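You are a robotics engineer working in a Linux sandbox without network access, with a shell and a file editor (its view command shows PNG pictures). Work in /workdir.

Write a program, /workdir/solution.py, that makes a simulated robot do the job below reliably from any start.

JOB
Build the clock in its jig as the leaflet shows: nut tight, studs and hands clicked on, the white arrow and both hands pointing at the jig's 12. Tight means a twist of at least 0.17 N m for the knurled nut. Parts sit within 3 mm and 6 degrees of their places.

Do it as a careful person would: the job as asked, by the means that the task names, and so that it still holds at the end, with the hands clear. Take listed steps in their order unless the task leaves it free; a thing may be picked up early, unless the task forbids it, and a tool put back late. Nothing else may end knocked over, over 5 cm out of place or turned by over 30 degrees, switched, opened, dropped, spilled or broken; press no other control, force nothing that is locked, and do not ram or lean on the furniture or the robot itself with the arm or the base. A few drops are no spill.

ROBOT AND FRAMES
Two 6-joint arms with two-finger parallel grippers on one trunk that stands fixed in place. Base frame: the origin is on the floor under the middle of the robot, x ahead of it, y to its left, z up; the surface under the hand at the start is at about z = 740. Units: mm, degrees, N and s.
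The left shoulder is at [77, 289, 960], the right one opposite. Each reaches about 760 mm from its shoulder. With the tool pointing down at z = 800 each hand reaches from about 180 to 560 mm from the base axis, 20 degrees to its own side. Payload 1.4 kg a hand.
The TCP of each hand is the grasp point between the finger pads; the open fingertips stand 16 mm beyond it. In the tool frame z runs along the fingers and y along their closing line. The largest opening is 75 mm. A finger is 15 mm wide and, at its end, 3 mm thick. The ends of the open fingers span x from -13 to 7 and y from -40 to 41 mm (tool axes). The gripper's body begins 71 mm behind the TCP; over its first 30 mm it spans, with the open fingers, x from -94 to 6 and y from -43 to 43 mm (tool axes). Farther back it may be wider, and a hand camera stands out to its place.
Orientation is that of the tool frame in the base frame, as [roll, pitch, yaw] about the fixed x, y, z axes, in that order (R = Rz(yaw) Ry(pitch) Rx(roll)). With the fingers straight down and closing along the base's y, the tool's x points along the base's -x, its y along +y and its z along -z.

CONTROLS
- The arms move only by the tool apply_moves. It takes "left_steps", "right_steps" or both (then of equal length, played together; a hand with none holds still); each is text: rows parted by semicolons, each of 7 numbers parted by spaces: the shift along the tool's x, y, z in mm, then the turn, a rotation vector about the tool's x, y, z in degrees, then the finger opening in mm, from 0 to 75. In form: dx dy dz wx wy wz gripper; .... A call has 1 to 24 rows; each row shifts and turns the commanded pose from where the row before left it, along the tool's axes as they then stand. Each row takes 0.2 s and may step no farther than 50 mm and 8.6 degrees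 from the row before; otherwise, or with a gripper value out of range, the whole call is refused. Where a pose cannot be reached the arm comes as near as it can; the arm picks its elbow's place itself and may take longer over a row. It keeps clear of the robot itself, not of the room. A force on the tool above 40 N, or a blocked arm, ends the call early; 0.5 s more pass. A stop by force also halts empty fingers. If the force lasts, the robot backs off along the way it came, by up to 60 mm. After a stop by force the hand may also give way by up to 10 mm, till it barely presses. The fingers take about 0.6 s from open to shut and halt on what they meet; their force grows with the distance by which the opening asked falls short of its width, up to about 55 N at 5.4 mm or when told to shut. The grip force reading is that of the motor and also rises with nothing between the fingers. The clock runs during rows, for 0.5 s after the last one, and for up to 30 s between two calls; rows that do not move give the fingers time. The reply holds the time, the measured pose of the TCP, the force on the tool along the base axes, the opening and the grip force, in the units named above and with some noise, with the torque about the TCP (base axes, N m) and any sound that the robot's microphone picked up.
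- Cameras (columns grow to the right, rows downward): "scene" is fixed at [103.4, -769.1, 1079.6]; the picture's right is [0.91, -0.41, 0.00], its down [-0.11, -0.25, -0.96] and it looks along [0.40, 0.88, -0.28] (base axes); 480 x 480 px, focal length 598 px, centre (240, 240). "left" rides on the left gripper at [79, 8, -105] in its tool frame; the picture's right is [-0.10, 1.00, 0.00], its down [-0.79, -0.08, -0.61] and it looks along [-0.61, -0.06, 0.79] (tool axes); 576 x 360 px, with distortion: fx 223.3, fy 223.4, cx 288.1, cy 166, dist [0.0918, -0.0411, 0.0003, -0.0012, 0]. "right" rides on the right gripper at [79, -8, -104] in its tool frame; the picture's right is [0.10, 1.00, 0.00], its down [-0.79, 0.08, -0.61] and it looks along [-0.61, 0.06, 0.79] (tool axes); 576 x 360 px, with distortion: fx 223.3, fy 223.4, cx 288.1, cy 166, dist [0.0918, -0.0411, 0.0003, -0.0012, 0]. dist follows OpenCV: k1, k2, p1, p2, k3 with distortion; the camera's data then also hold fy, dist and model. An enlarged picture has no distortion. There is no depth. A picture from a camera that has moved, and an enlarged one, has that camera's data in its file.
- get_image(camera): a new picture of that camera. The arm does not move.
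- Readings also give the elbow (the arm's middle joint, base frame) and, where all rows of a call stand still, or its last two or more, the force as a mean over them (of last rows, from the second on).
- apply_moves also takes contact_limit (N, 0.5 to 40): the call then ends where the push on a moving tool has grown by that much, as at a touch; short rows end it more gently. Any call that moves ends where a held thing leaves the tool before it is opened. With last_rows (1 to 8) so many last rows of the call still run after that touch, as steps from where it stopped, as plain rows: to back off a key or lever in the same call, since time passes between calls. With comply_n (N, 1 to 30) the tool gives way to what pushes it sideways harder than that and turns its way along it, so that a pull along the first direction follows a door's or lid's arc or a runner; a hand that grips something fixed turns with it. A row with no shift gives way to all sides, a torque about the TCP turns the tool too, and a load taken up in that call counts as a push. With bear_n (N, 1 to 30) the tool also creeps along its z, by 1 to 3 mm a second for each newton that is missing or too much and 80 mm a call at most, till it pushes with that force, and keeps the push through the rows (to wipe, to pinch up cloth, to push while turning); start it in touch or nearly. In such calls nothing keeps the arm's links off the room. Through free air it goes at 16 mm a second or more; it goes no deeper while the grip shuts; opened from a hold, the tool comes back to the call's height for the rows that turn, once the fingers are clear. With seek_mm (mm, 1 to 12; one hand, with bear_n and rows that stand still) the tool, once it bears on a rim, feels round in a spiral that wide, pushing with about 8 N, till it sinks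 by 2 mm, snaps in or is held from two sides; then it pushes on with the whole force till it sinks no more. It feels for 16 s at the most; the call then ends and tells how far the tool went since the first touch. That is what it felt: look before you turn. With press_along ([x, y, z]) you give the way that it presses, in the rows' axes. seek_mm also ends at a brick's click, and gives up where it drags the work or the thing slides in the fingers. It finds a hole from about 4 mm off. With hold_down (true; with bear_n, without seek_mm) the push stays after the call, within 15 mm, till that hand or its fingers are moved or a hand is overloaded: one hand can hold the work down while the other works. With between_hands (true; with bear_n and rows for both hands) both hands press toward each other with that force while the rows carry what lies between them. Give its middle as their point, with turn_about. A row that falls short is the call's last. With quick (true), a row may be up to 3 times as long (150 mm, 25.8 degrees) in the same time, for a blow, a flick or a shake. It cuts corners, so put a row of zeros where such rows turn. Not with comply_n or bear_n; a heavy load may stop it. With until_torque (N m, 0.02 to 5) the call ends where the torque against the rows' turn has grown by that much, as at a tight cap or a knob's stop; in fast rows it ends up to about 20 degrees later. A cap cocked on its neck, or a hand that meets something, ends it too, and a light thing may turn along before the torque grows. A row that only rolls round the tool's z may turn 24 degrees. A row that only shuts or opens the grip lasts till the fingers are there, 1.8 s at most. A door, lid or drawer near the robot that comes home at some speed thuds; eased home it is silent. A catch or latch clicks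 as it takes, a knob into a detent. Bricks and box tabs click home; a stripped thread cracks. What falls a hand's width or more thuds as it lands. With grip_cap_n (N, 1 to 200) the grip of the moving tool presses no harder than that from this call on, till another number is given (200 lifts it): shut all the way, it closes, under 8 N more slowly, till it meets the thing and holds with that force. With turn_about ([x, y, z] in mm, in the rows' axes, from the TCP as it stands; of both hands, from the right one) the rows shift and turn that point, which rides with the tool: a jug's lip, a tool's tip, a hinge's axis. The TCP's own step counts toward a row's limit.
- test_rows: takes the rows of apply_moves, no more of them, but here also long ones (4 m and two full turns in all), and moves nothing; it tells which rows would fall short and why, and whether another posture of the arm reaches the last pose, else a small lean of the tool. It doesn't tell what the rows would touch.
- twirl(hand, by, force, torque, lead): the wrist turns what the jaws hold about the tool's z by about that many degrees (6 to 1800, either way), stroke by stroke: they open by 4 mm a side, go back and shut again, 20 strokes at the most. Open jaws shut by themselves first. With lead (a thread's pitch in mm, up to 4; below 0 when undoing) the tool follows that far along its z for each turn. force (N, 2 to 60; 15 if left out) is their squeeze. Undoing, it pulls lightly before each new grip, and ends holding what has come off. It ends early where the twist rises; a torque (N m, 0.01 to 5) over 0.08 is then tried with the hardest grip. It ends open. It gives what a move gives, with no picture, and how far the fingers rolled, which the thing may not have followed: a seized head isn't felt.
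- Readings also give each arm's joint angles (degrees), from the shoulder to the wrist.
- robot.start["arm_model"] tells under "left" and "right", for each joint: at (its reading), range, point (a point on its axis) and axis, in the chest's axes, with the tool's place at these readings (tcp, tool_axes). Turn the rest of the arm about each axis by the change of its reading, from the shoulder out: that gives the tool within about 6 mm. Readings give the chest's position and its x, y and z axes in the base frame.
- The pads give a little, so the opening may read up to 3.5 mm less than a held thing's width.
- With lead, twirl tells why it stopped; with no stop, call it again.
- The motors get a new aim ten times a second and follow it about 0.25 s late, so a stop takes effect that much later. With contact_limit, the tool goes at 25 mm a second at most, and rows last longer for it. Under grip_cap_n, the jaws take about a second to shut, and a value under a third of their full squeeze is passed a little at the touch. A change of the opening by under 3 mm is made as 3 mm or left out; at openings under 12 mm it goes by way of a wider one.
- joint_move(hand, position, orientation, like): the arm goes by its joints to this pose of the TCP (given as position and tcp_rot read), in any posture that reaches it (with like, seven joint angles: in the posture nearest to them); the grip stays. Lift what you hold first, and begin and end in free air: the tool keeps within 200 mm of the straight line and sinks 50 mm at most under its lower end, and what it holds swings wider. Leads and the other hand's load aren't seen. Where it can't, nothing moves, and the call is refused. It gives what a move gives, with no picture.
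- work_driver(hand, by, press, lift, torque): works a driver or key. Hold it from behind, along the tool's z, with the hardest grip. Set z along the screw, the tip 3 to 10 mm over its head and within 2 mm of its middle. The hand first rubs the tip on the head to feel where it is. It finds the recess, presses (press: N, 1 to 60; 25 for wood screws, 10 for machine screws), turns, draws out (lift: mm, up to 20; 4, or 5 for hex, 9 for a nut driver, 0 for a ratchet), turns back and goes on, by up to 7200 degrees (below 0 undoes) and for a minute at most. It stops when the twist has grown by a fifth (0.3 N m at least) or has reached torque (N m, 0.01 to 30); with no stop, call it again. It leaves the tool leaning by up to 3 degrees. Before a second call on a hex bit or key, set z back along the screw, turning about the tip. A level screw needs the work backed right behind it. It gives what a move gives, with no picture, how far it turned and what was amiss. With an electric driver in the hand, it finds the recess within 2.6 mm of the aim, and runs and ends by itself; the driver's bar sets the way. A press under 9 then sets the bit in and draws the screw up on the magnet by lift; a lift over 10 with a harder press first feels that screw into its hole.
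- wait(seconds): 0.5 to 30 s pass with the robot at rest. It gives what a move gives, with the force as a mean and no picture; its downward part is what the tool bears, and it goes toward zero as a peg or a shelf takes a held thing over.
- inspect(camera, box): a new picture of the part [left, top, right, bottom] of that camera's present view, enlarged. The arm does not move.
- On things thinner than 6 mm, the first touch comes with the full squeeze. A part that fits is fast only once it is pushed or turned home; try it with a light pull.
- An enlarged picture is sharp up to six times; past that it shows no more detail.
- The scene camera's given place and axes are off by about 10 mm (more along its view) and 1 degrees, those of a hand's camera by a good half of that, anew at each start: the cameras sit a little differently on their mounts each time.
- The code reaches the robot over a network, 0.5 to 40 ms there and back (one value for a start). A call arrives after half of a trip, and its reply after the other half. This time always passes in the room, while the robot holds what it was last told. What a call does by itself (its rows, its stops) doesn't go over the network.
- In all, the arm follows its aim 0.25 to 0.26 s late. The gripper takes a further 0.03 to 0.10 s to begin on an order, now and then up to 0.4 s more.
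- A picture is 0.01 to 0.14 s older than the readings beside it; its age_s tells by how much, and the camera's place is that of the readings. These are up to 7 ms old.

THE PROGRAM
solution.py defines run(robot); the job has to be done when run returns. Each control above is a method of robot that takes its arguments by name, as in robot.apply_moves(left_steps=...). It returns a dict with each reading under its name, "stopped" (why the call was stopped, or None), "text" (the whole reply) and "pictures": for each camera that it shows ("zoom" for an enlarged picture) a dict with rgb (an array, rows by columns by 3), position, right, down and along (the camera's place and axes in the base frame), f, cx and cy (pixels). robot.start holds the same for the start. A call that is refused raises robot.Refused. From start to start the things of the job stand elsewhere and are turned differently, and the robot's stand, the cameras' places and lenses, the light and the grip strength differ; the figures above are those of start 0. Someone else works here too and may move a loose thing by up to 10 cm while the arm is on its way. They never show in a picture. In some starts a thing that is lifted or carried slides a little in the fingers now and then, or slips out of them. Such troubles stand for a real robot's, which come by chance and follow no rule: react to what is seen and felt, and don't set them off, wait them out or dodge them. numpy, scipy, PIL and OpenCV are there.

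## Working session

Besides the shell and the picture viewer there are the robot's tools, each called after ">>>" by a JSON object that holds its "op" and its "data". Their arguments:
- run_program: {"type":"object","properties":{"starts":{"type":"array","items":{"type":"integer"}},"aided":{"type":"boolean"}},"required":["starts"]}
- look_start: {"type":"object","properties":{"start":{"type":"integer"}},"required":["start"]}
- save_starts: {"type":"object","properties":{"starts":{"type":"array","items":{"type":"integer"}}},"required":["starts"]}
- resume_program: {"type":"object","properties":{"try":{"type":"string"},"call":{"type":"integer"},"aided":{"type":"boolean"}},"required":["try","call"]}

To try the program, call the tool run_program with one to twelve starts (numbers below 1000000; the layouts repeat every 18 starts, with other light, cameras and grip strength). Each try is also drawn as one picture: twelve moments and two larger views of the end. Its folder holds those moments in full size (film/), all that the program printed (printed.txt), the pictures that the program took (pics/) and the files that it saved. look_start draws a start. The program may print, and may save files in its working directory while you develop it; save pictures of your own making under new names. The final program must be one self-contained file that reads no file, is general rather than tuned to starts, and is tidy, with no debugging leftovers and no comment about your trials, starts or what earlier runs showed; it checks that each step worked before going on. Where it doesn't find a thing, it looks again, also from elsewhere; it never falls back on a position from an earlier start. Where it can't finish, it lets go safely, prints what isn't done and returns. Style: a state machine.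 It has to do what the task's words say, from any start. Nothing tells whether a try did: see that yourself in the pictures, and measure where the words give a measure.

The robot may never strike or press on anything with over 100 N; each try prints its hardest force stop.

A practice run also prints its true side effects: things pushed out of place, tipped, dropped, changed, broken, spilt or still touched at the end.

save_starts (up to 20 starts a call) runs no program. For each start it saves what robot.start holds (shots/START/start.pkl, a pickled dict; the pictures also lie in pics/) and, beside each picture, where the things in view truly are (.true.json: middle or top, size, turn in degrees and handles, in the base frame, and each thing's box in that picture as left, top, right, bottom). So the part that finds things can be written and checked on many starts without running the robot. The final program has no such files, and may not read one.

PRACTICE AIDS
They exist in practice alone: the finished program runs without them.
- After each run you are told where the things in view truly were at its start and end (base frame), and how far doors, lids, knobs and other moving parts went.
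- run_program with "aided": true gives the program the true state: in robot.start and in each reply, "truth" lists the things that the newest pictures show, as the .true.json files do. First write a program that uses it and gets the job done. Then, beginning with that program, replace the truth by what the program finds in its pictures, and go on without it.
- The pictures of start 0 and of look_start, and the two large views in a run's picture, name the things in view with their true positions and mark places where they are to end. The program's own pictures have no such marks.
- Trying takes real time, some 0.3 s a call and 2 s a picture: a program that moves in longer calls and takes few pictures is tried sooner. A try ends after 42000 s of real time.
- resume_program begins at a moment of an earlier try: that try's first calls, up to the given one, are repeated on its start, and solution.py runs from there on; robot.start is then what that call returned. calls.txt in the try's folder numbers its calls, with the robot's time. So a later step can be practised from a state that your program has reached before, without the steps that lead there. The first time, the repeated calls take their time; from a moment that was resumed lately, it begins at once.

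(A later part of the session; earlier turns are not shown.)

```bash
cd /workdir; grep -E "PRINT|Traceback" runs/081_start*/log.txt | cut -c6-220; cat lg.sh; grep -E "LEG|PRINT|STATE" runs/081_start111/log.txt | cut -c1-170 | sed -n '25,200p'
```

```text
081_start103/log.txt: 283   245 PRINT Trying again: the movement has moved.
081_start103/log.txt: 296   268 PRINT Trying again: something is in the way of the left hand.
081_start103/log.txt:1219  1974 PRINT Trying again: something is in the way of the right hand.
081_start103/log.txt:1448  2341 PRINT The clock is built.
081_start110/log.txt: 437   604 PRINT Trying again: the left arm was stopped: stopped in row 3 (left hand): the held thing left the tool; the commanded pose is now the measured one.
081_start110/log.txt: 849  1439 PRINT Trying again: the right arm was stopped: stopped in row 6 (right hand): the force on the tool passed its limit at 40 N (the readings are from after the stop); the commanded pose
081_start110/log.txt:1648  2872 PRINT The clock is built.
081_start111/log.txt: 537   688 PRINT Trying again: the left arm was stopped: stopped in row 8 (left hand): the held thing left the tool; the commanded pose is now the measured one.
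081_start111/log.txt:1549  2411 PRINT HOUR_STUDS: no grasp brings the hour stud to its place.
081_start111/log.txt:1764  2694 PRINT Trying again: the left arm was stopped: stopped in row 1 (left hand): the held thing left the tool; the commanded pose is now the measured one.
081_start111/log.txt:2608  3904 PRINT HOUR_STUDS: no grasp brings the hour stud to its place.
081_start111/log.txt:3006  4435 PRINT HOUR_STUDS: no grasp brings the hour stud to its place.
081_start111/log.txt:3014  4447 PRINT Not done: not all hour studs are clicked on; the hour hand is not clicked on; the minute hand is not clicked on; the finished clock has not passed its check.
081_start114/log.txt:1371  2234 PRINT The clock is built.
081_start115/log.txt: 440   611 PRINT Trying again: the left arm was stopped: stopped in row 4 (left hand): the held thing left the tool; the commanded pose is now the measured one.
081_start115/log.txt: 898  1508 PRINT Trying again: the quarter stud does not find its place on the tray.
081_start115/log.txt:1668  2817 PRINT The clock is built.
081_start116/log.txt: 636   621 PRINT Trying again: the left arm was stopped: stopped in row 14 (left hand): the held thing left the tool; the commanded pose is now the measured one.
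081_start116/log.txt: 904  1148 PRINT Trying again: the left arm was stopped: stopped in row 6 (left hand): the held thing left the tool; the commanded pose is now the measured one.
081_start116/log.txt:1352  1615 PRINT QUARTER_STUDS: no loose quarter stud is to be seen.
081_start116/log.txt:2220  2764 PRINT The clock is built.
081_start117/log.txt:1155  1825 PRINT Trying again: the fingers missed the hour stud.
081_start117/log.txt:1589  2558 PRINT The clock is built.
081_start118/log.txt: 756  1190 PRINT TIGHTEN: the fingers missed the nut.
081_start118/log.txt:1787  2871 PRINT The clock is built.
081_start119/log.txt:1477  2354 PRINT The clock is built.
081_start120/log.txt:1311  2236 PRINT Trying again: the hour stud has moved.
081_start120/log.txt:1322  2254 PRINT Trying again: the hour stud has moved.
081_start120/log.txt:1340  2290 PRINT Trying again: the hour stud has moved.
081_start120/log.txt:1858  3188 PRINT The clock is built.
081_start121/log.txt:1170  1833 PRINT Trying again: the right arm was stopped: stopped in row 16 (right hand): the force on the tool passed its limit at 40 N (the readings are from after the stop); the commanded pos
081_start121/log.txt:1183  1859 PRINT Trying again: something is in the way of the right hand.
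081_start121/log.txt:1196  1884 PRINT Trying again: something is in the way of the right hand.
081_start121/log.txt:1211  1918 PRINT Trying again: something is in the way of the right hand.
081_start121/log.txt:1224  1942 PRINT Trying again: something is in the way of the right hand.
081_start121/log.txt:1237  1967 PRINT Trying again: something is in the way of the right hand.
081_start121/log.txt:1252  2002 PRINT Trying again: something is in the way of the right hand.
081_start121/log.txt:1265  2026 PRINT Trying again: something is in the way of the right hand.
081_start121/log.txt:1278  2050 PRINT Trying again: something is in the way of the right hand.
081_start121/log.txt:1293  2086 PRINT Trying again: something is in the way of the right hand.
081_start121/log.txt:1607  2605 PRINT The clock is built.
081_start122/log.txt:1270  2103 PRINT Trying again: the fingers missed the hour hand.
081_start122/log.txt:1426  2340 PRINT The clock is built.
#!/bin/bash
# lg.sh RUN_startN [from] [to] [exclude]  : compact log between two call numbers
cd /workdir; awk -v a=${2:-0} -v b=${3:-99999} '($1+0>=a && $1+0<=b) || $1+0==0' runs/$1/log.txt | sed -e 's/  */ /g' -e 's/\[ /[/g' -e 's/ \]/]/g' -e 's/^ *\([0-9]*\) [0-9]* /\1 /' | grep -vE "${4:-zzzz}" | cut -c1-${W:-170}
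 916  1423 LEG hour stud l0 l@[ 322. -162.  757.] h-60 t15  > l@[560. 189. 788.] h-8 t15 face
 951  1486 LEG hour stud l0 r@[ 364. -161.  757.] h20 t20  > r@[457.  59. 788.] h42 t20 face
 983  1540 LEG hour stud l0 r@[ 365. -249.  757.] h10 t20  > r@[430.  91. 788.] h42 t20 face
1017  1600 LEG hour stud l90 r@[331.  47. 746.] h7 t10  > r@[ 455. -120.  755.] h-30 t10 
1042  1650 LEG hour stud l90 l@[ 453. -124.  755.] h-29 t50  > l@[441. 174. 788.] h72 t-40 face
1110  1767 LEG hour stud l90 r@[ 259. -228.  745.] h-72 t10  > r@[ 455. -120.  755.] h60 t10 
1136  1819 LEG hour stud l90 l@[ 455. -123.  754.] h-32 t50  > l@[477. 199. 788.] h72 t-40 face
1549  2411 PRINT HOUR_STUDS: no grasp brings the hour stud to its place.
1571  2440 == checkpoint STATE PARTS real 2602 cpu 141
1629  2478 == checkpoint STATE HOUR_STUDS real 2656 cpu 151
1687  2554 LEG hour stud l90 r@[ 435. -257.  755.] h22 t10  > r@[335.  90. 746.] h120 t10 
1713  2607 LEG hour stud l90 l@[336.  92. 746.] h-59 t45  > l@[ 365. -117.  757.] h-159 t-35 tray
1752  2672 LEG hour stud l0 l@[ 365. -115.  757.] h-50 t20  > l@[541.  46. 788.] h-27 t20 face
1764  2694 PRINT Trying again: the left arm was stopped: stopped in row 1 (left hand): the held thing left the tool; the commanded pose is now the measured one.
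1776  2714 LEG hour stud l90 r@[ 366. -126.  763.] h92 t45  > r@[ 322. -161.  757.] h81 t-35 tray
1816  2783 LEG hour stud l0 l@[ 320. -162.  757.] h-61 t20  > l@[586. 156. 788.] h-17 t20 face
2196  3303 LEG hour stud l90 r@[398. -11. 746.] h84 t40  > r@[ 321. -161.  757.] h91 t-40 tray
2238  3377 LEG hour stud l0 l@[ 321. -161.  757.] h-59 t25  > l@[575.  72. 788.] h-17 t25 face
2608  3904 PRINT HOUR_STUDS: no grasp brings the hour stud to its place.
2630  3933 == checkpoint STATE PARTS real 3776 cpu 261
2663  3955 == checkpoint STATE HOUR_STUDS real 3800 cpu 268
3006  4435 PRINT HOUR_STUDS: no grasp brings the hour stud to its place.
3014  4447 PRINT Not done: not all hour studs are clicked on; the hour hand is not clicked on; the minute hand is not clicked on; the finished clock has not passed its ch
```

```bash
cd /workdir && cat src/plan.py src/models.py
```

```text
# ---------------------------------------------------------------- grasps and routes

# Where a part can be left: on a flat top, or else in a hole or on the shaft of its base.
Rest = collections.namedtuple('Rest', 'pose base')
Grasp = collections.namedtuple('Grasp', 'arm rest pose')
HOVER = 35.0


def pinch(point, heading, tilt):
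    """The tool's pose when its fingertips reach down to the point."""
    pose = shift(*point) @ pointing(heading, tilt) @ shift(-np.interp(tilt, [-33, 0, 50], [-4, 1.5, 7]), 0, -16)
    return raised(pose, point[2] - lowest(pose, TIP))


def over(pose, height=HOVER):
    """The tool's pose that high over this one; next to the trunk it also lies farther out, along the pads."""
    out = np.array([1, 0, 0]) - pose[:3, 1] * pose[0, 1]
    return shift(*height * (UP + out * np.interp(pose[0, 3], [190, 230], [1.3, 0]))) @ pose


def cheapest_chain(source, target, cost, goals, allowed):
    """A* over the edges from node 0 to a goal; the costly test of an edge is made only when it is used."""
    to_go = np.full(max(source.max(), target.max(), *goals) + 1, np.inf)
    to_go[goals] = 0
    for _ in range(10):
        np.minimum.at(to_go, source, cost + to_go[target])
    queue, done = [(0, 0, 0, [])], set()
    while queue:
        _, spent, node, chain = heapq.heappop(queue)
        if node not in done and (not chain or allowed(chain[-1])):
            if node in goals:
                return chain
            done.add(node)
            for edge in np.flatnonzero(source == node):
                if to_go[target[edge]] < np.inf:
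                    total = spent + cost[edge]
                    heapq.heappush(queue, (total + 1.02 * to_go[target[edge]], total, target[edge], chain + [edge]))
    return []


class Planner:
    """Plans how a part gets to a seat: which arm takes it how, and where it is laid down for a new grasp."""

    TWISTS, TILTS = np.mgrid[0:360:10, -40:61:5].reshape(2, -1)
    PINCHES = np.array([pinch((0, 0, 0), *way) for way in zip(TWISTS, TILTS)])
    DODGES = [(0, 2), (2.5, 0), (-2.5, 0), (2.5, 2), (-2.5, 2)]     # along the pads and up, where room is short
    CORNERS = [(x, y * b, z, 1) for x, y, z in ((7, 35, -36), (110, 26, -98), (-95, 43, -46)) for b in BOTH]

    def __init__(self, cell):
        self.cell, self.mishaps = cell, []

    def clearings(self, part):
        """A few flat, empty places between the things on the table."""
        cell = self.cell
        corners = np.vstack([apply(thing.pose, thing.shape.corners) for thing in (cell.tray, cell.jig, cell.stand)])
        bounds = ConvexHull(corners[:, :2]).equations
        grid = np.mgrid[260:560:15, -330:480:15, 0:1].reshape(3, -1).T.astype(float)
        around = np.vstack([circle(share * (0.5 * part.shape.radius + 21), 0, corners=16) for share in (0.3, 0.65, 1)])
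        points = (grid[:, None] + around).reshape(-1, 3)
        heights = cell.support(points)
        points[:, 2] = heights + 4
        empty = (points[:, :2] @ bounds[:, :2].T + bounds[:, 2]).max(axis=1) < 0
        for thing in cell.things:
            if thing is not part and (thing is cell.leaflet or isinstance(thing, Part)):
                near = apart(points.T, at(thing.pose)) < 2 * thing.shape.radius + 15
                empty[near] &= thing.distance(points[near]) > 15
        heights, chosen = heights.reshape(len(grid), -1), []
        grid[:, 2] = heights[:, 0]
        flat = (np.ptp(heights, axis=1) < 1) & (grid[:, 2] < TABLE + BOARD_TOP + 1)
        for spot in sorted(grid[flat & empty.reshape(len(grid), -1).all(axis=1)], key=lambda s: apart(s, (370, 20))):
            if len(chosen) < 6 and all(apart(spot, other) > 75 for other in chosen):
                chosen.append(spot)
        return chosen

    def relays(self, part):
        kind, tray, rests = part.kind, self.cell.tray, []
        stances = [rz(yaw) @ shift(-kind.shape.middle[0]) for yaw in range(0, 360, 30 if kind.pointed else 360)]
        if kind in STUDS:
            others = [thing for thing in self.cell.things if isinstance(thing, Part) and thing is not part]
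            rests = [Rest(tray.pose @ hole, tray) for hole in RACK_HOLES
                     if all(apart(at(tray.pose @ hole), other.middle()) > 25 for other in others)]
            stances = [shift(z=kind.width / 2) @ rz(yaw) @ ry(90) for yaw in range(0, 360, 30)]
        return rests + [Rest(shift(*spot) @ stance, None) for spot in self.clearings(part) for stance in stances]

    def options(self, kind, arm, rest):
        """The grasps of this arm that reach the rest, as rows of twist, tilt against the part, hold and cost."""
        yaw, lean = kind.stance(rest.pose)
        poses = shift(*apply(rest.pose, [0, 0, kind.low])) @ rz(yaw) @ self.PINCHES
        joints = arm.solve_roughly(poses)
        space = np.minimum(room(joints), room(arm.solve_roughly(raised(poses, HOVER + kind.entry / 2))) + 2)
        tilts = wrap(self.TILTS + np.where(self.TWISTS == 180, -lean, lean))
        askew = (self.TWISTS % 180 > 0) & (lean % 180 > 0)
        cost = np.interp(self.TILTS, [-40, -25, -10, 10, 25, 35, 45, 60], [4.5, 2, 1.3, 1, 1.2, 1.6, 2.3, 4.8])
        cost += np.maximum(14 - space, 0) / 8 + (joints[:, 4] / 70) ** 2 + (joints[:, 5] / 250) ** 2
        cost += np.max([np.maximum(16 - TRUNK.distance(poses[:, :3] @ corner), 0) for corner in self.CORNERS], 0) / 3
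        cost += askew * (0.5 + (self.TWISTS % 90 > 0))
        if kind in HANDS:                   # a finger should neither hide the blade nor stand over it
            cost += np.interp(np.abs(wrap(self.TWISTS)), [0, 10, 50, 90, 120, 160], [0.1, 1.5, 1.5, 0.5, 0.9, 0])
        for mishap in self.mishaps:
            if apart(at(mishap), at(rest.pose)) < 35:
                cost += 1.5 * np.exp(-np.square(poses - mishap)[:, :3, :3].sum(axis=(1, 2)) / 0.3)
        if kind.low < 0:                    # slanted fingers hold a thin ring by their corners alone
            cost += np.maximum(self.TILTS - 20, 0) / 6
        if rest.base:                       # a low camera hardly sees where the hole is
            cost += np.maximum(self.TILTS - 35, 0) / 4
        holds = (36 * (arm is self.cell.right) + (askew | kind.pointed) * self.TWISTS // 10) * 72 + tilts // 5 % 72
        return np.c_[self.TWISTS, tilts, holds, cost][space > 2.5]

    def tool_pose(self, kind, rest, twist, tilt):
        yaw, lean = kind.stance(rest.pose)
        floor = lowest(rest.pose, kind.shape.corners)
        if kind.low < 0 and not rest.base:  # a ring on a narrow block is taken deeper
            floor -= 8 * (np.median(self.cell.support(at(rest.pose) + circle(16, 0))) < floor - 5)
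        over_blade = kind in HANDS and 30 < twist % 180 < 150
        low = kind.low + 1.3 * over_blade + (lean == 90) * (-1 if abs(tilt) > 40 else 0.5)
        pose = rest.pose @ pinch((0, 0, low), twist, tilt)
        if lean == 180 or (lean and (twist % 180 or abs(tilt) > 80)):
            own_tilt = wrap(tilt + (lean if twist == 180 else -lean))
            pose = pinch(apply(rest.pose, kind.middle + UP), yaw + twist, own_tilt)
        sunk = floor - lowest(pose, TIP)
        return raised(pose, sunk) if sunk > 0 or lean >= 90 or (lean and twist % 180) else pose

    def roomy(self, part, grasp):
        kind = part.kind
        stations = [(2.5, kind.opening), (HOVER, kind.opening), (2.5, kind.width), (4.5, kind.opening + 4)]
        if lowest(grasp.pose, TIP) < lowest(grasp.rest.pose, kind.body) - 1.5:
            stations.append((-2.5, kind.width - 2))     # the fingers must not pinch what the part lies on
        return all(self.cell.free(grasp.arm, over(grasp.pose, height), gap, 0.5, [part]) for height, gap in stations)

    def route(self, part, goals, cramped=False):
        """The grasps that bring the part to one of the goals: by turns one takes it and one leaves it."""
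        kind, arms = part.kind, self.cell.arms
        rests = [Rest(part.pose, None)] + goals + self.relays(part)
        tables = {(r, a): self.options(kind, arm, rest) for r, rest in enumerate(rests) for a, arm in enumerate(arms)}
        table = np.vstack([np.c_[np.tile(key, (len(rows), 1)), rows] for key, rows in tables.items()])
        (places, sides, twists, tilts, holds), costs = table[:, :5].astype(int).T, table[:, 5]
        options = np.arange(len(table))
        edges = [(places, len(rests) + holds, costs, options)]
        for slack in range(-20, 21, 5) if len(kind.leans) > 1 else (0, 10):  # at a relay it may be let go aslant
            fits = places > (len(goals) if slack else 0)
            slanted = holds - holds % 72 + (holds + slack // 5) % 72
            edges.append([row[fits] for row in (len(rests) + slanted, places, costs + (slack / 10) ** 2, options)])
        source, target, cost, option = map(np.concatenate, zip(*edges))

        @functools.lru_cache(maxsize=None)
        def grasp(i):
            rest = rests[places[i]]
            pose = self.tool_pose(kind, rest, twists[i], tilts[i])
            for along, up in self.DODGES if cramped and not places[i] else [(0, 0)]:
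                found = Grasp(arms[sides[i]], rest, shift(*along * np.cross(pose[:3, 1], UP) + up * UP) @ pose)
                if self.roomy(part, found):
                    return found
            return None

        chain = cheapest_chain(source, target, cost, list(range(1, len(goals) + 1)), lambda edge: grasp(option[edge]))
        return [grasp(option[edge]) for edge in chain] if chain or cramped else self.route(part, goals, True)


# ---------------------------------------------------------------- the things of the job
# Each shape stands on z = 0; its x axis points at its 12, where it has one.

TABLE = 740.0
BOTH = (1, -1)

BOARD_TOP, RACK_TOP = 9.0, 17.0
RACK_HOLES = [shift(x, y, RACK_TOP) for x in (-44, 0, 44) for y in (-66, -22, 22, 66)]
TRAY = Shape(
    [block(-72, 228, -161.7, 98, 0, BOARD_TOP), block(-60, 60, -84, 84, BOARD_TOP, RACK_TOP)]
    + [block(x - 20, x + 20, -128, -116, BOARD_TOP, RACK_TOP) for x in (-27, 38)]
    + [block(x - half, x + half, y - 11.5, y + 11.5, BOARD_TOP, RACK_TOP)
       for x, y, half in ((104, -77, 11), (104, -129.5, 11), (138.3, -77, 3.5), (143.6, -129.5, 3.5))],
    [apply(hole, circle(2.9, 0, corners=12)) for hole in RACK_HOLES], spacing=5)

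PLATE_TOP, NEST_TOP, POST_TOP = 22.0, 30.5, 42.0
JIG = Shape(
    [block(-110, 130, -100, 100, 0, PLATE_TOP), block(107.5, 129.5, -14, 14, PLATE_TOP, 48),
     block(-37, -29, -37, 37, PLATE_TOP, NEST_TOP)]
    + [block(29, 37, 11.5 * b, 37 * b, PLATE_TOP, NEST_TOP) for b in BOTH]
    + [block(16.5 * a, 29 * a, 29 * b, 37 * b, PLATE_TOP, NEST_TOP) for a in BOTH for b in BOTH]
    + [cylinder(9, PLATE_TOP, POST_TOP, 60 * a, 60 * b, 20) for a in BOTH for b in BOTH],
    spacing=4)

STAND_TOP, FACE_TOP = 39.0, 6.0
STAND = Shape([block(-150, 150, -130, 130, 0, BOARD_TOP)]
              + [block(-63, 63, 41 * b, 59 * b, BOARD_TOP, STAND_TOP) for b in BOTH], spacing=6)
FACE_HOLES = [rz(-30 * hour) @ shift(84, 0, FACE_TOP) for hour in range(12)]
ARROW = polygon([(55, -9), (73.5, 0), (55, 9)], FACE_TOP)
FACE = Shape(
    [cylinder(100, 0, FACE_TOP, corners=96)],
    [ARROW, circle(4.35, FACE_TOP, corners=20), circle(7, FACE_TOP, corners=24)]
    + [apply(hole, circle(r, 0, corners=12)) for hole in FACE_HOLES for r in (2.75, 4.3)], spacing=4)


@functools.lru_cache(maxsize=None)
def studded_face(*studs):
    """The face with these studs on it, each given as its radius, x and y."""
    heads = [cylinder(radius, FACE_TOP, FACE_TOP + 9.7, x, y, 16) for radius, x, y in studs]
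    return Shape(FACE.solids + heads, FACE.marks, spacing=4)


LEAFLET = Shape(
    [Solid(polygon(oblong(0, 150, -210, 210), 0), polygon(oblong(146, 150, -210, 210), 263))],
    [apply(shift(-0.5) @ ry(29), [(0, y, z) for y, z in oblong(*panel)])
     for panel in ((-101, 0, 10, 274), (101, 202, 10, 274), (-202, 202, 98, 186))], spacing=10)

CASE_TOP, THREAD_TOP, PIPE_TOP, PIN_TOP = 16.0, 39.0, 47.7, 56.0
SHAFT = [cylinder(4, CASE_TOP, THREAD_TOP), cylinder(2.75, THREAD_TOP, PIPE_TOP, corners=24),
         cylinder(1.55, PIPE_TOP, PIN_TOP, corners=16)]
SPINDLE = Shape(SHAFT, spacing=0.8)
LETTERING = polygon(oblong(-21, -13, -21, 21), CASE_TOP)
MOVEMENT = Shape([block(-27.6, 27.6, -27.6, 27.6, 0.4, CASE_TOP - 0.4), block(28, 44, -8.5, 8.5, 1, 2)] + SHAFT)


def ring(radius, bore, height, *more):
    return Shape([cylinder(radius, 0, height, corners=48), *more], [circle(bore, height, corners=32)], 0.8)


def stud(*profile):
    head = Solid(*(circle(radius, z) for radius, z in profile), smooth=True)
    return Shape([head, cylinder(2.4, 0.3 - PEG, 0, corners=20)], spacing=0.8)


def clock_hand(bore, length, waist):
    blade = [(5, -4), (0.6 * length, -waist), (length, 0), (0.6 * length, waist), (5, 4)]
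    return ring(7.5, bore, 8, prism(blade, 0, 2.5))


PEG = 5.4
GASKET, WASHER, NUT = ring(14, 4.35, 4), ring(12, 4.3, 2), ring(10.7, 4.3, 10)
QUARTER_STUD = stud((7.95, 0), (7.92, 8.9), (7.6, 9.7), (7.1, 10))
HOUR_STUD = stud((6, 0), (5.97, 9), (5.75, 9.7))
HOUR_HAND, MINUTE_HAND = clock_hand(2.95, 50, 6.5), clock_hand(1.8, 72.5, 4.5)


def squashed_gasket(gap, twist):
    """The gasket between fingers that stand that far apart along the y axis of twist."""
    squash = twist @ np.diag([1, min(1, (gap + 1.5) / 28), 1, 1]) @ inverse(twist)
    return Shape([Solid(*apply(squash, GASKET.solids[0].loops), smooth=True)], [apply(squash, GASKET.marks[0])], 0.8)


TRUNK = Shape([block(-150, 160, -440, 440, 800, 864)]
              + [cylinder(61.5, 864, 1025, 60, 300 * b, 16) for b in BOTH], spacing=100)

# A finger's sections in the tool frame: z, least x, and the inner and outer side from its pad.
FINGER = [(16, -4, 0, 2.9), (4.6, -13.7, 0, 4.9), (-11.5, -29.5, 0.9, 7.7), (-32, -58, 0.5, 16.2),
          (-46, -95, 1, 27), (-71, -95, 1, 30)]
HOUSING = [block(-94, 6, -43, 43, -101, -71), cylinder(34, -200, -101, -44, corners=12),
           block(72, 110, -26, 26, -132, -98)]
WRIST = Shape([block(-90, 30, -30, 30, 43, 105), block(-32, 32, -45, 45, -32, 43)], spacing=15)
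TIP = np.array([(7, 0, 16), (-4, 0, 16)], float)
OPEN = 75.0
FINGER_EDGE = np.array([(7, outer, z) for z, _, _, outer in FINGER[3::-1]] + [(7, 0, 16)]
                       + [(x, inner, z) for z, x, inner, _ in FINGER[:3]]) + [0, OPEN / 2, 0]
OPEN_FINGERS = Shape([], [np.vstack([FINGER_EDGE, FINGER_EDGE[-2:0:-1]]) * [1, side, 1] for side in BOTH])


@functools.lru_cache(maxsize=None)
def gripper(gap):
    solids = []
    for side in BOTH:
        loops = [polygon(oblong(x, 7, side * (gap / 2 + inner), side * (gap / 2 + outer)), z)
                 for z, x, inner, outer in FINGER]
        solids += [Solid(lower, upper) for upper, lower in zip(loops, loops[1:])]
    return Shape(solids + HOUSING, spacing=8)
```

```bash
cd /workdir && ./lg.sh 081_start111 1170 1700 "reach|opening|stir|settle|held vs|LOWER|SEEN|recognise|FELT" | awk '!s[substr($0,6,60)]++' | head -50
```

```text
0 == checkpoint STATE SURVEY real 0 cpu 1
1181 see refit ? 0.84/0.79 [508.5 123.3 782.9] yaw 172.8 lean 0.1
1182 see misfit HOUR_STUD 0.74/1.00 [476.1 200.8 789.6] yaw 113.0 lean 0.1
1182 MISFIT hour stud [-0.03 -0.21 0.77 0. 0. 0.26]
1185 see refit ? 0.84/0.61 [508.5 122.2 783.4] yaw 172.8 lean 0.3
1186 see misfit HOUR_STUD 0.77/1.00 [475.9 199.7 790.6] yaw 112.7 lean 0.3
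1186 MISFIT hour stud [0.09 0.03 1.35 -0. -0. -0.06]
1191 see refit ? 0.87/0.58 [508.7 121.6 783.9] yaw 172.8 lean 0.2
1197 >> apply_moves heard: snap
1201 == checkpoint install hour stud real 2076 cpu 98
1201 plan hour stud [463.9 -215.4 754.9] y139 l90 l@[464. -215. 755.] h-41 t45 > l@[366. -116. 757.] h-159 t-35 tray > l@[366. -116. 757.] h-49 t20 tray > l@[541. 44. 788
1214 see refit TRAY 0.84/0.79 [365.5 -183.2 740.] yaw 0.6 lean 0.1
1224 plan hour stud [465.9 -212.8 753.9] y139 l90 l@[466. -213. 754.] h-41 t45 > l@[365. -117. 757.] h-159 t-35 tray > l@[365. -117. 757.] h-49 t20 tray > l@[541. 44. 788
1239 see refit TRAY 0.85/0.81 [365.5 -182.6 740.] yaw 0.6 lean 0.1
1249 plan hour stud [467.2 -213.1 754.] y139 l90 l@[467. -213. 754.] h-41 t45 > l@[365. -117. 757.] h-159 t-35 tray > l@[365. -117. 757.] h-49 t20 tray > l@[541. 44. 788.
1264 see refit TRAY 0.85/0.80 [365.4 -182.9 739.9] yaw 0.6 lean 0.1
1271 plan hour stud [466. -215.9 755.9] y139 l90 l@[466. -216. 756.] h-41 t45 > l@[365. -117. 757.] h-159 t-35 tray > l@[365. -117. 757.] h-49 t20 tray > l@[541. 44. 788.
1286 see refit TRAY 0.85/0.81 [365.6 -182.8 739.9] yaw 0.6 lean 0.1
1297 plan hour stud [465.2 -212.5 754.9] y139 l90 l@[465. -213. 755.] h-41 t45 > l@[365. -117. 757.] h-159 t-35 tray > l@[365. -117. 757.] h-49 t20 tray > l@[541. 44. 788
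1312 see refit TRAY 0.84/0.82 [365.8 -183.2 740.1] yaw 0.6 lean 0.1
1323 plan hour stud [466. -213.4 755.5] y138 l90 l@[466. -213. 755.] h-42 t45 > l@[365. -117. 757.] h-159 t-35 tray > l@[365. -117. 757.] h-49 t20 tray > l@[541. 44. 788.
1338 see refit TRAY 0.85/0.82 [365. -183.6 740.2] yaw 0.5 lean 0.1
1349 plan hour stud [466.3 -215.1 754.8] y139 l90 l@[466. -215. 755.] h-41 t45 > l@[364. -118. 757.] h-159 t-35 tray > l@[364. -118. 757.] h-49 t20 tray > l@[541. 44. 788
1364 see refit TRAY 0.85/0.80 [365.5 -183. 740.] yaw 0.6 lean 0.1
1376 plan hour stud [465.7 -212.6 754.6] y139 l90 l@[466. -213. 755.] h-41 t45 > l@[365. -117. 757.] h-159 t-35 tray > l@[365. -117. 757.] h-49 t20 tray > l@[541. 44. 788
1391 see refit TRAY 0.85/0.81 [365.5 -182.8 739.9] yaw 0.6 lean 0.1
1400 plan hour stud [466.4 -213.9 754.8] y138 l90 l@[466. -214. 755.] h-42 t45 > l@[365. -117. 757.] h-159 t-35 tray > l@[365. -117. 757.] h-49 t20 tray > l@[541. 44. 788
1415 see refit TRAY 0.84/0.81 [365.7 -182.9 740.] yaw 0.6 lean 0.1
1424 plan hour stud [466.3 -215.3 755.] y139 l90 l@[466. -215. 755.] h-41 t45 > l@[365. -117. 757.] h-159 t-35 tray > l@[365. -117. 757.] h-49 t20 tray > l@[541. 44. 788.
1439 see refit TRAY 0.84/0.79 [365.5 -182.9 740.1] yaw 0.6 lean 0.1
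1449 plan hour stud [465.8 -212.6 754.7] y138 l90 l@[466. -213. 755.] h-42 t45 > l@[365. -117. 757.] h-159 t-35 tray > l@[365. -117. 757.] h-49 t20 tray > l@[541. 44. 788
1464 see refit TRAY 0.85/0.81 [365.3 -183.2 739.8] yaw 0.6 lean 0.1
1473 plan hour stud [466.5 -213. 754.7] y139 l90 l@[466. -213. 755.] h-41 t45 > l@[365. -117. 757.] h-159 t-35 tray > l@[365. -117. 757.] h-49 t20 tray > l@[541. 44. 788.
1488 see refit TRAY 0.85/0.79 [365.4 -182.9 740.] yaw 0.6 lean 0.1
1497 plan hour stud [465.9 -215.6 756.] y139 l90 l@[466. -216. 756.] h-41 t45 > l@[365. -117. 757.] h-159 t-35 tray > l@[365. -117. 757.] h-49 t20 tray > l@[541. 44. 788.
1512 see refit TRAY 0.84/0.80 [365.9 -183.3 740.2] yaw 0.5 lean 0.2
1524 plan hour stud [465.4 -212.9 754.7] y139 l90 l@[465. -213. 755.] h-41 t45 > l@[365. -117. 757.] h-159 t-35 tray > l@[365. -117. 757.] h-49 t20 tray > l@[541. 44. 788
1539 see refit TRAY 0.84/0.80 [365.5 -183.1 740.] yaw 0.6 lean 0.1
1549 PRINT HOUR_STUDS: no grasp brings the hour stud to its place.
1560 see discover TRAY 0.83/0.90 [365.1 -183.7 739.8] yaw 0.7 lean 0.1
1561 see discover TRAY 0.80/0.89 [365.1 -184.1 739.7] yaw 0.6 lean 0.1
1566 see discover JIG 0.80/0.39 [512.1 122.2 738.5] yaw 172.8 lean 0.3
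1567 see discover JIG 0.76/0.35 [511.6 122.2 738.4] yaw 172.8 lean 0.4
1570 see view_face ? 0.82/0.92 [509. 123.2 783.5] yaw 172.8 lean 0.2
1571 see view_face ? 0.86/0.63 [508.9 123.1 783.5] yaw 172.8 lean 0.2
1571 == checkpoint STATE PARTS real 2602 cpu 141
1629 == checkpoint STATE HOUR_STUDS real 2656 cpu 151
1629 == checkpoint install hour stud real 2656 cpu 151
1629 plan hour stud [466.1 -212.4 754.9] y138 l90 l@[466. -212. 755.] h-42 t45 > l@[364. -118. 757.] h-159 t-35 tray > l@[364. -118. 757.] h-49 t20 tray > l@[541. 46. 788
1644 see refit TRAY 0.85/0.81 [365.6 -182.9 740.] yaw 0.7 lean 0.1
```

```bash
cd /workdir && cat src/parts.py; ./lg.sh 081_start111 1201 1226 | cut -c1-150
```

```text
# ---------------------------------------------------------------- loose parts

@dataclasses.dataclass(eq=False)
class Kind:
    name: str
    shape: Shape
    colour: tuple           # in Lab
    width: float            # between the fingers
    low: float              # height of the fingertips above its underside
    squeeze: float
    entry: float            # how far above its seat it first meets the hole or the shaft
    home: float             # how far above its seat it is surely in
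    proud: float            # how far above its seat it may be left
    count: int = 1
    leans: tuple = (0,)     # the ways in which it can lie
    pointed: bool = False   # it has a 12 of its own
    snaps: bool = False
    plain: float = 1.0      # how well its outline shows on the dark movement

    @property
    def body(self):
        return self.shape.solids[0].corners

    @property
    def middle(self):
        return (self.body.min(axis=0) + self.body.max(axis=0)) / 2

    @property
    def foot(self):
        return self.shape.corners[:, 2].min() * UP

    @property
    def slides(self):
        """Whether it slides down the shaft by itself."""
        return not (self.snaps or self.pointed)

    @property
    def opening(self):
        return self.width + 14

    def stances(self):
        """Its poses on a flat top, with the middle of its body over the origin."""
        poses = [rz(yaw) @ ry(lean) @ shift(*-self.middle) for lean in self.leans
                 for yaw in range(0, 360, 8 if self.pointed else 20 if lean % 180 else 360)]
        return [raised(pose, -lowest(pose, self.shape.corners)) for pose in poses]

    def stance(self, pose):
        """The yaw and the lean of a part, taken as one of its ways of lying if that is near."""
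        lean = min(self.leans, key=lambda lean: abs(lean - lean_of(pose)))
        if abs(lean - lean_of(pose)) > 12 and not self.pointed:
            lean = 5 * round(lean_of(pose) / 5)
        return bearing(pose[:, 2]) if lean % 180 else bearing(pose[:, 1]) - 90, lean

    def lying(self, pose, yaw, lean):
        """The pose with this yaw and lean that keeps the middle of the body where it is."""
        return shift(*apply(pose, self.middle)) @ rz(yaw) @ ry(lean) @ shift(*-self.middle)

    def merit(self, match):
        return match.evidence * match.score * (0.75 if self.stance(match.pose)[1] % 90 else 1)

    def is_home(self, step):
        return step is not None and step[2] < self.proud and np.hypot(*step[3:5]) < 3.5

    def has_colour(self, tint, leeway=1.0):
        chroma, wanted = np.hypot(*tint[1:]), np.hypot(*self.colour[1:])
        if wanted < 20:
            return chroma < 17 * leeway and abs(tint[0] - self.colour[0]) < 50 * leeway
        return chroma > 0.45 * wanted / leeway and abs(bearing(tint[1:]) - bearing(self.colour[1:])) < 22 * leeway


WHITE, BRASS = (90, 0, 2), (80, 0, 54)
MOVEMENTS = Kind('movement', MOVEMENT, (15, 0, -2), 8, 23, 50, NEST_TOP - PLATE_TOP, 4.5, 3, pointed=True)
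GASKETS = Kind('gasket', GASKET, (50, 0, -8), 26.5, -3, 18, 40, 16, 3, plain=0.75)
WASHERS = Kind('washer', WASHER, BRASS, 24, -3.5, 20, 30, 8, 3)
NUTS = Kind('nut', NUT, WHITE, 21.5, 2.5, 40, 22, 3, 6.5, leans=(0, 90))
QUARTER_STUDS = Kind('quarter stud', QUARTER_STUD, BRASS, 16, 3, 40, PEG, 3.5, 0.7, 4, (0, 40, 90, 180), snaps=True)
HOUR_STUDS = Kind('hour stud', HOUR_STUD, WHITE, 12, 3, 40, PEG, 3.5, 0.7, 8, (0, 50, 90, 180), snaps=True)
HOUR_HANDS = Kind('hour hand', HOUR_HAND, (68, 30, 46), 15, 3, 40, 16, 5, 0.7, pointed=True, snaps=True)
MINUTE_HANDS = Kind('minute hand', MINUTE_HAND, (92, -22, 68), 15, 3, 40, 7, 4.5, 0.7, pointed=True, snaps=True)
STUDS, HANDS = (QUARTER_STUDS, HOUR_STUDS), (HOUR_HANDS, MINUTE_HANDS)
KINDS = (MOVEMENTS, *HANDS, GASKETS, WASHERS, NUTS, *STUDS)


class Part(Thing):
    def __init__(self, kind, match):
        super().__init__(kind.name, kind.shape, match.pose)
        self.kind, self.score = kind, match.score
        self.seated = self.balked = False

    def middle(self):
        return apply(self.pose, self.kind.middle)


class Finder:
    """Finds the loose parts, and tells how each one lies."""

    def __init__(self, cell):
        self.cell = cell
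        self.sides = collections.deque([(0, -10), (50, 5), (-50, 5)])

    def parts(self, kind):
        return [thing for thing in self.cell.things if thing.shape is kind.shape]

    def missing(self):
        return [kind for kind in KINDS if len(self.parts(kind)) < kind.count]

    def holes(self, kind, spot):
        """The holes in which a part of this kind that is seen at the spot may stand."""
        cell = self.cell
        holes = [cell.tray.pose @ hole for hole in RACK_HOLES] + [cell.face.pose @ hole for hole in FACE_HOLES]
        return [hole for hole in holes if kind in STUDS and apart(at(hole), spot) < 9]

    def guesses(self, kind, spot):
        poses = [shift(*spot[:2], self.cell.support([spot])[0]) @ stance for stance in kind.stances()]
        for hole in self.holes(kind, spot):
            poses[0] = shift(*spot[:2], hole[2, 3])
        return poses

    def grounded(self, view, kind, pose):
        """The pose moved along the line of sight onto the top on which the part best has room to lie."""
        middle, floor = apply(pose, kind.middle), lowest(pose, kind.shape.corners)
        ray = (middle - at(view.eye)) / (middle - at(view.eye))[2]
        under = np.vstack([middle + share * (apply(pose, kind.body) - middle) for share in (0, 0.5, 1)])
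        tries = [(slack + 3 * (abs(top - floor) > 3), slack, top) for slack in range(0, 7, 2)
                 for top in set(self.cell.support(middle + circle(12, 0))) if abs(top - floor) < 20]
        for _, slack, top in sorted(tries):
            for aside in circle(slack, 0, corners=8):
                heights = self.cell.support(under + (top - floor) * ray + aside)
                if heights[0] == heights.max() == top:
                    return shift(*(top - floor) * ray) @ pose if abs(top - floor) > 3 else pose
        return pose

    def recognise(self, arm, kind, spot, radius, part=None):
        """The best fit of a part of this kind near the spot, if it is good enough."""
        guesses = ([part.pose] if part else []) + self.guesses(kind, spot)
        view = self.cell.look(arm, kind.shape, guesses[0], radius + 8 + 30 * kind.pointed, part)
        spread = [4, 4, 5, 8, 8, 6] if kind is MOVEMENTS else [4, 4, 1, 0.3, 0.3, 6]
        step = max(1.1, radius / 13)
        starts = scan(view, kind.shape, guesses, radius, step, 5, SAME)
        for guess in (*guesses[:2], guesses[-1]):
            starts += scan(view, kind.shape, [guess], radius, step, 1, SAME)
        match = max((fit(view, kind.shape, start, spread) for start in starts + guesses[:1]), key=kind.merit)
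        if kind is not MOVEMENTS and 0.3 < match.score < 0.75:
            match = max(match, *self.slanted(view, kind, match.pose), key=kind.merit)
        if kind is MOVEMENTS:
            pose = fit(view, kind.shape, match.pose, spread, (20, 15, 10, 7, 5, 3)).pose
            match = fit(view, kind.shape, view.facing(pose, LETTERING, 90, 0.25, SPINDLE)[0], spread)
        elif kind.stance(match.pose)[1] in kind.leans and not self.holes(kind, at(match.pose)):
            match = match._replace(pose=self.grounded(view, kind, match.pose))
        return match if self.credible(view, kind, match, 0.4 if part else 0.7) else None

    @staticmethod
    def slanted(view, kind, pose):
        """Fits near this pose at any slant, as the part may be propped up on something."""
        if kind.pointed:
            guesses = [pose @ rz(yaw) @ ry(pitch) @ rx(roll)
                       for yaw in (-6, 0, 6) for pitch in (-10, 0, 10) for roll in range(-45, 46, 15)]
        else:
            guesses = [pose] + [kind.lying(pose, yaw, lean)
                                for lean in range(20, min(max(kind.leans) + 50, 180), 20) for yaw in range(0, 360, 20)]
        for start in [pose] + scan(view, kind.shape, guesses, 4, 0.8, 4, SAME):
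            free = fit(view, kind.shape, start, [4, 4, 2, 25, 25, 10], (10, 10, 7, 7, 5, 3)).pose
            if not kind.pointed or lean_of(free) < 8:
                free = kind.lying(free, *kind.stance(free))
            yield fit(view, kind.shape, free, [4, 4, 1, 0.3, 0.3, 6])

    @staticmethod
    def credible(view, kind, match, seen):
        odd = 0.12 * (kind.stance(match.pose)[1] % 90 > 0)
        return (match.score > (0.57 if kind.pointed else 0.47) + odd and match.weakest > 0.28 + odd and match.seen > seen
                and kind.has_colour(view.tint(apply(match.pose, kind.body))))

    def rivals(self, point, margin):
        """The things that are thought to take up this point."""
        return [thing for thing in self.cell.things
                if thing.distance([point])[0] < (margin if isinstance(thing, Part) else -1)]

    def add(self, arm, kind, spot):
        """Notes a part that is made out near the spot, in place of what was made out there less well."""
        cell = self.cell
        match = self.recognise(arm, kind, spot, 4 + 0.7 * kind.shape.radius)
        if match and np.ptp(cell.support([spot, Part(kind, match).middle()])) > 2:
            match = max(match, self.recognise(arm, kind, Part(kind, match).middle(), 10) or match, key=kind.merit)
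        if match:
            rivals = self.rivals(Part(kind, match).middle(), 3)
            if all(rival.score < match.score for rival in rivals):
                cell.things = [thing for thing in cell.things if thing not in rivals] + [Part(kind, match)]

    def examine(self, arm, part):
        """Looks closely where the part was last seen, steeply if it lay on its side; forgets it if it is gone."""
        for turn, tilt in ((0, -10 if part.kind.stance(part.pose)[1] % 180 else 10), (50 * arm.outward, 15)):
            self.cell.face_toward(arm, part.middle(), 210, turn + self.sides[0][0] / 2, tilt)
            if match := self.recognise(arm, part.kind, part.middle(), 18, part):
                part.pose = match.pose
                break
        if not match or sum(apart(other.middle(), part.middle()) < 8 for other in self.parts(part.kind)) > 1:
            self.cell.things.remove(part)
        return part in self.cell.things

    def comb(self, arm, point, kinds):
        """Takes a closer look at each spot round the point that has the size and colour of a missing part."""
        view = arm.look(point, 250)
        view.cover(LEAFLET, self.cell.leaflet.pose, 8)
        for kind in kinds:
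            size, height = np.ptp(kind.body[:, 0]) / 2, kind.middle[2] + 3
            rounds = view.rounds((size + 1) * view.scale(point))[:20 if kind in STUDS else 3]
            for pixel in (*rounds, *view.blobs(kind.colour, (size + 2) * view.scale(point))[:12]):
                ray = np.array([view.ground(pixel, TABLE + height + rise) for rise in range(50, -1, -1)])
                spot = ray[np.argmax(self.cell.support(ray) > ray[:, 2] - height - 0.5)]
                if (len(self.parts(kind)) < kind.count + 2 * (kind in STUDS) and spot[0] > 130
                        and all(rival.score < 0.6 and rival.shape is not kind.shape for rival in self.rivals(spot, 4))
                        and kind.has_colour(view.tint(spot + circle(0.7 * size, 0)), 1.15)):
                    self.add(arm, kind, spot)

    def search(self, kinds, near, enough, most=30):
        """Combs the table patch by patch, outward from the given point, till there are enough parts."""
        cell, (turn, tilt) = self.cell, self.sides[0]
        self.sides.rotate()
        patches = [apply(cell.tray.pose, [x, y, 0]) for x in (-45, 160) for y in range(-180, 800, 200)]
        patches += [apply(cell.tray.pose, [310, y, 0]) for y in (-180, 20)]
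        patches = [[*near[:2], TABLE]] + [patch for patch in patches if apart(patch, near) > 50]
        for point in np.array(sorted(patches, key=lambda patch: apart(patch, near))[:most]):
            if not enough():
                arm = cell.nearer(point)
                cell.face_toward(arm, point, 330, turn - bearing(point - at(arm.foot)) / 2, tilt)
                self.comb(arm, point, kinds)

    def search_missing(self, near, most):
        self.search(self.missing(), near, lambda: not self.missing(), most)
0 == checkpoint STATE SURVEY real 0 cpu 1
1201 == checkpoint install hour stud real 2076 cpu 98
1201 plan hour stud [463.9 -215.4 754.9] y139 l90 l@[464. -215. 755.] h-41 t45 > l@[366. -116. 757.] h-159 t-35 tray > l@[366. -116. 757.] h-49 t20 tr
1205 recognise hour stud False 0.79/0.69/1.00 [465.1 -215.6 754.9] y17 l90.0
1208 recognise hour stud False 0.72/0.61/1.00 [467. -216.2 754.6] y-45 l90.0
1214 see refit TRAY 0.84/0.79 [365.5 -183.2 740.] yaw 0.6 lean 0.1
1218 recognise hour stud True 0.65/0.55/1.00 [465.9 -212.8 753.9] y-41 l90.0
1224 plan hour stud [465.9 -212.8 753.9] y139 l90 l@[466. -213. 754.] h-41 t45 > l@[365. -117. 757.] h-159 t-35 tray > l@[365. -117. 757.] h-49 t20 tr
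```

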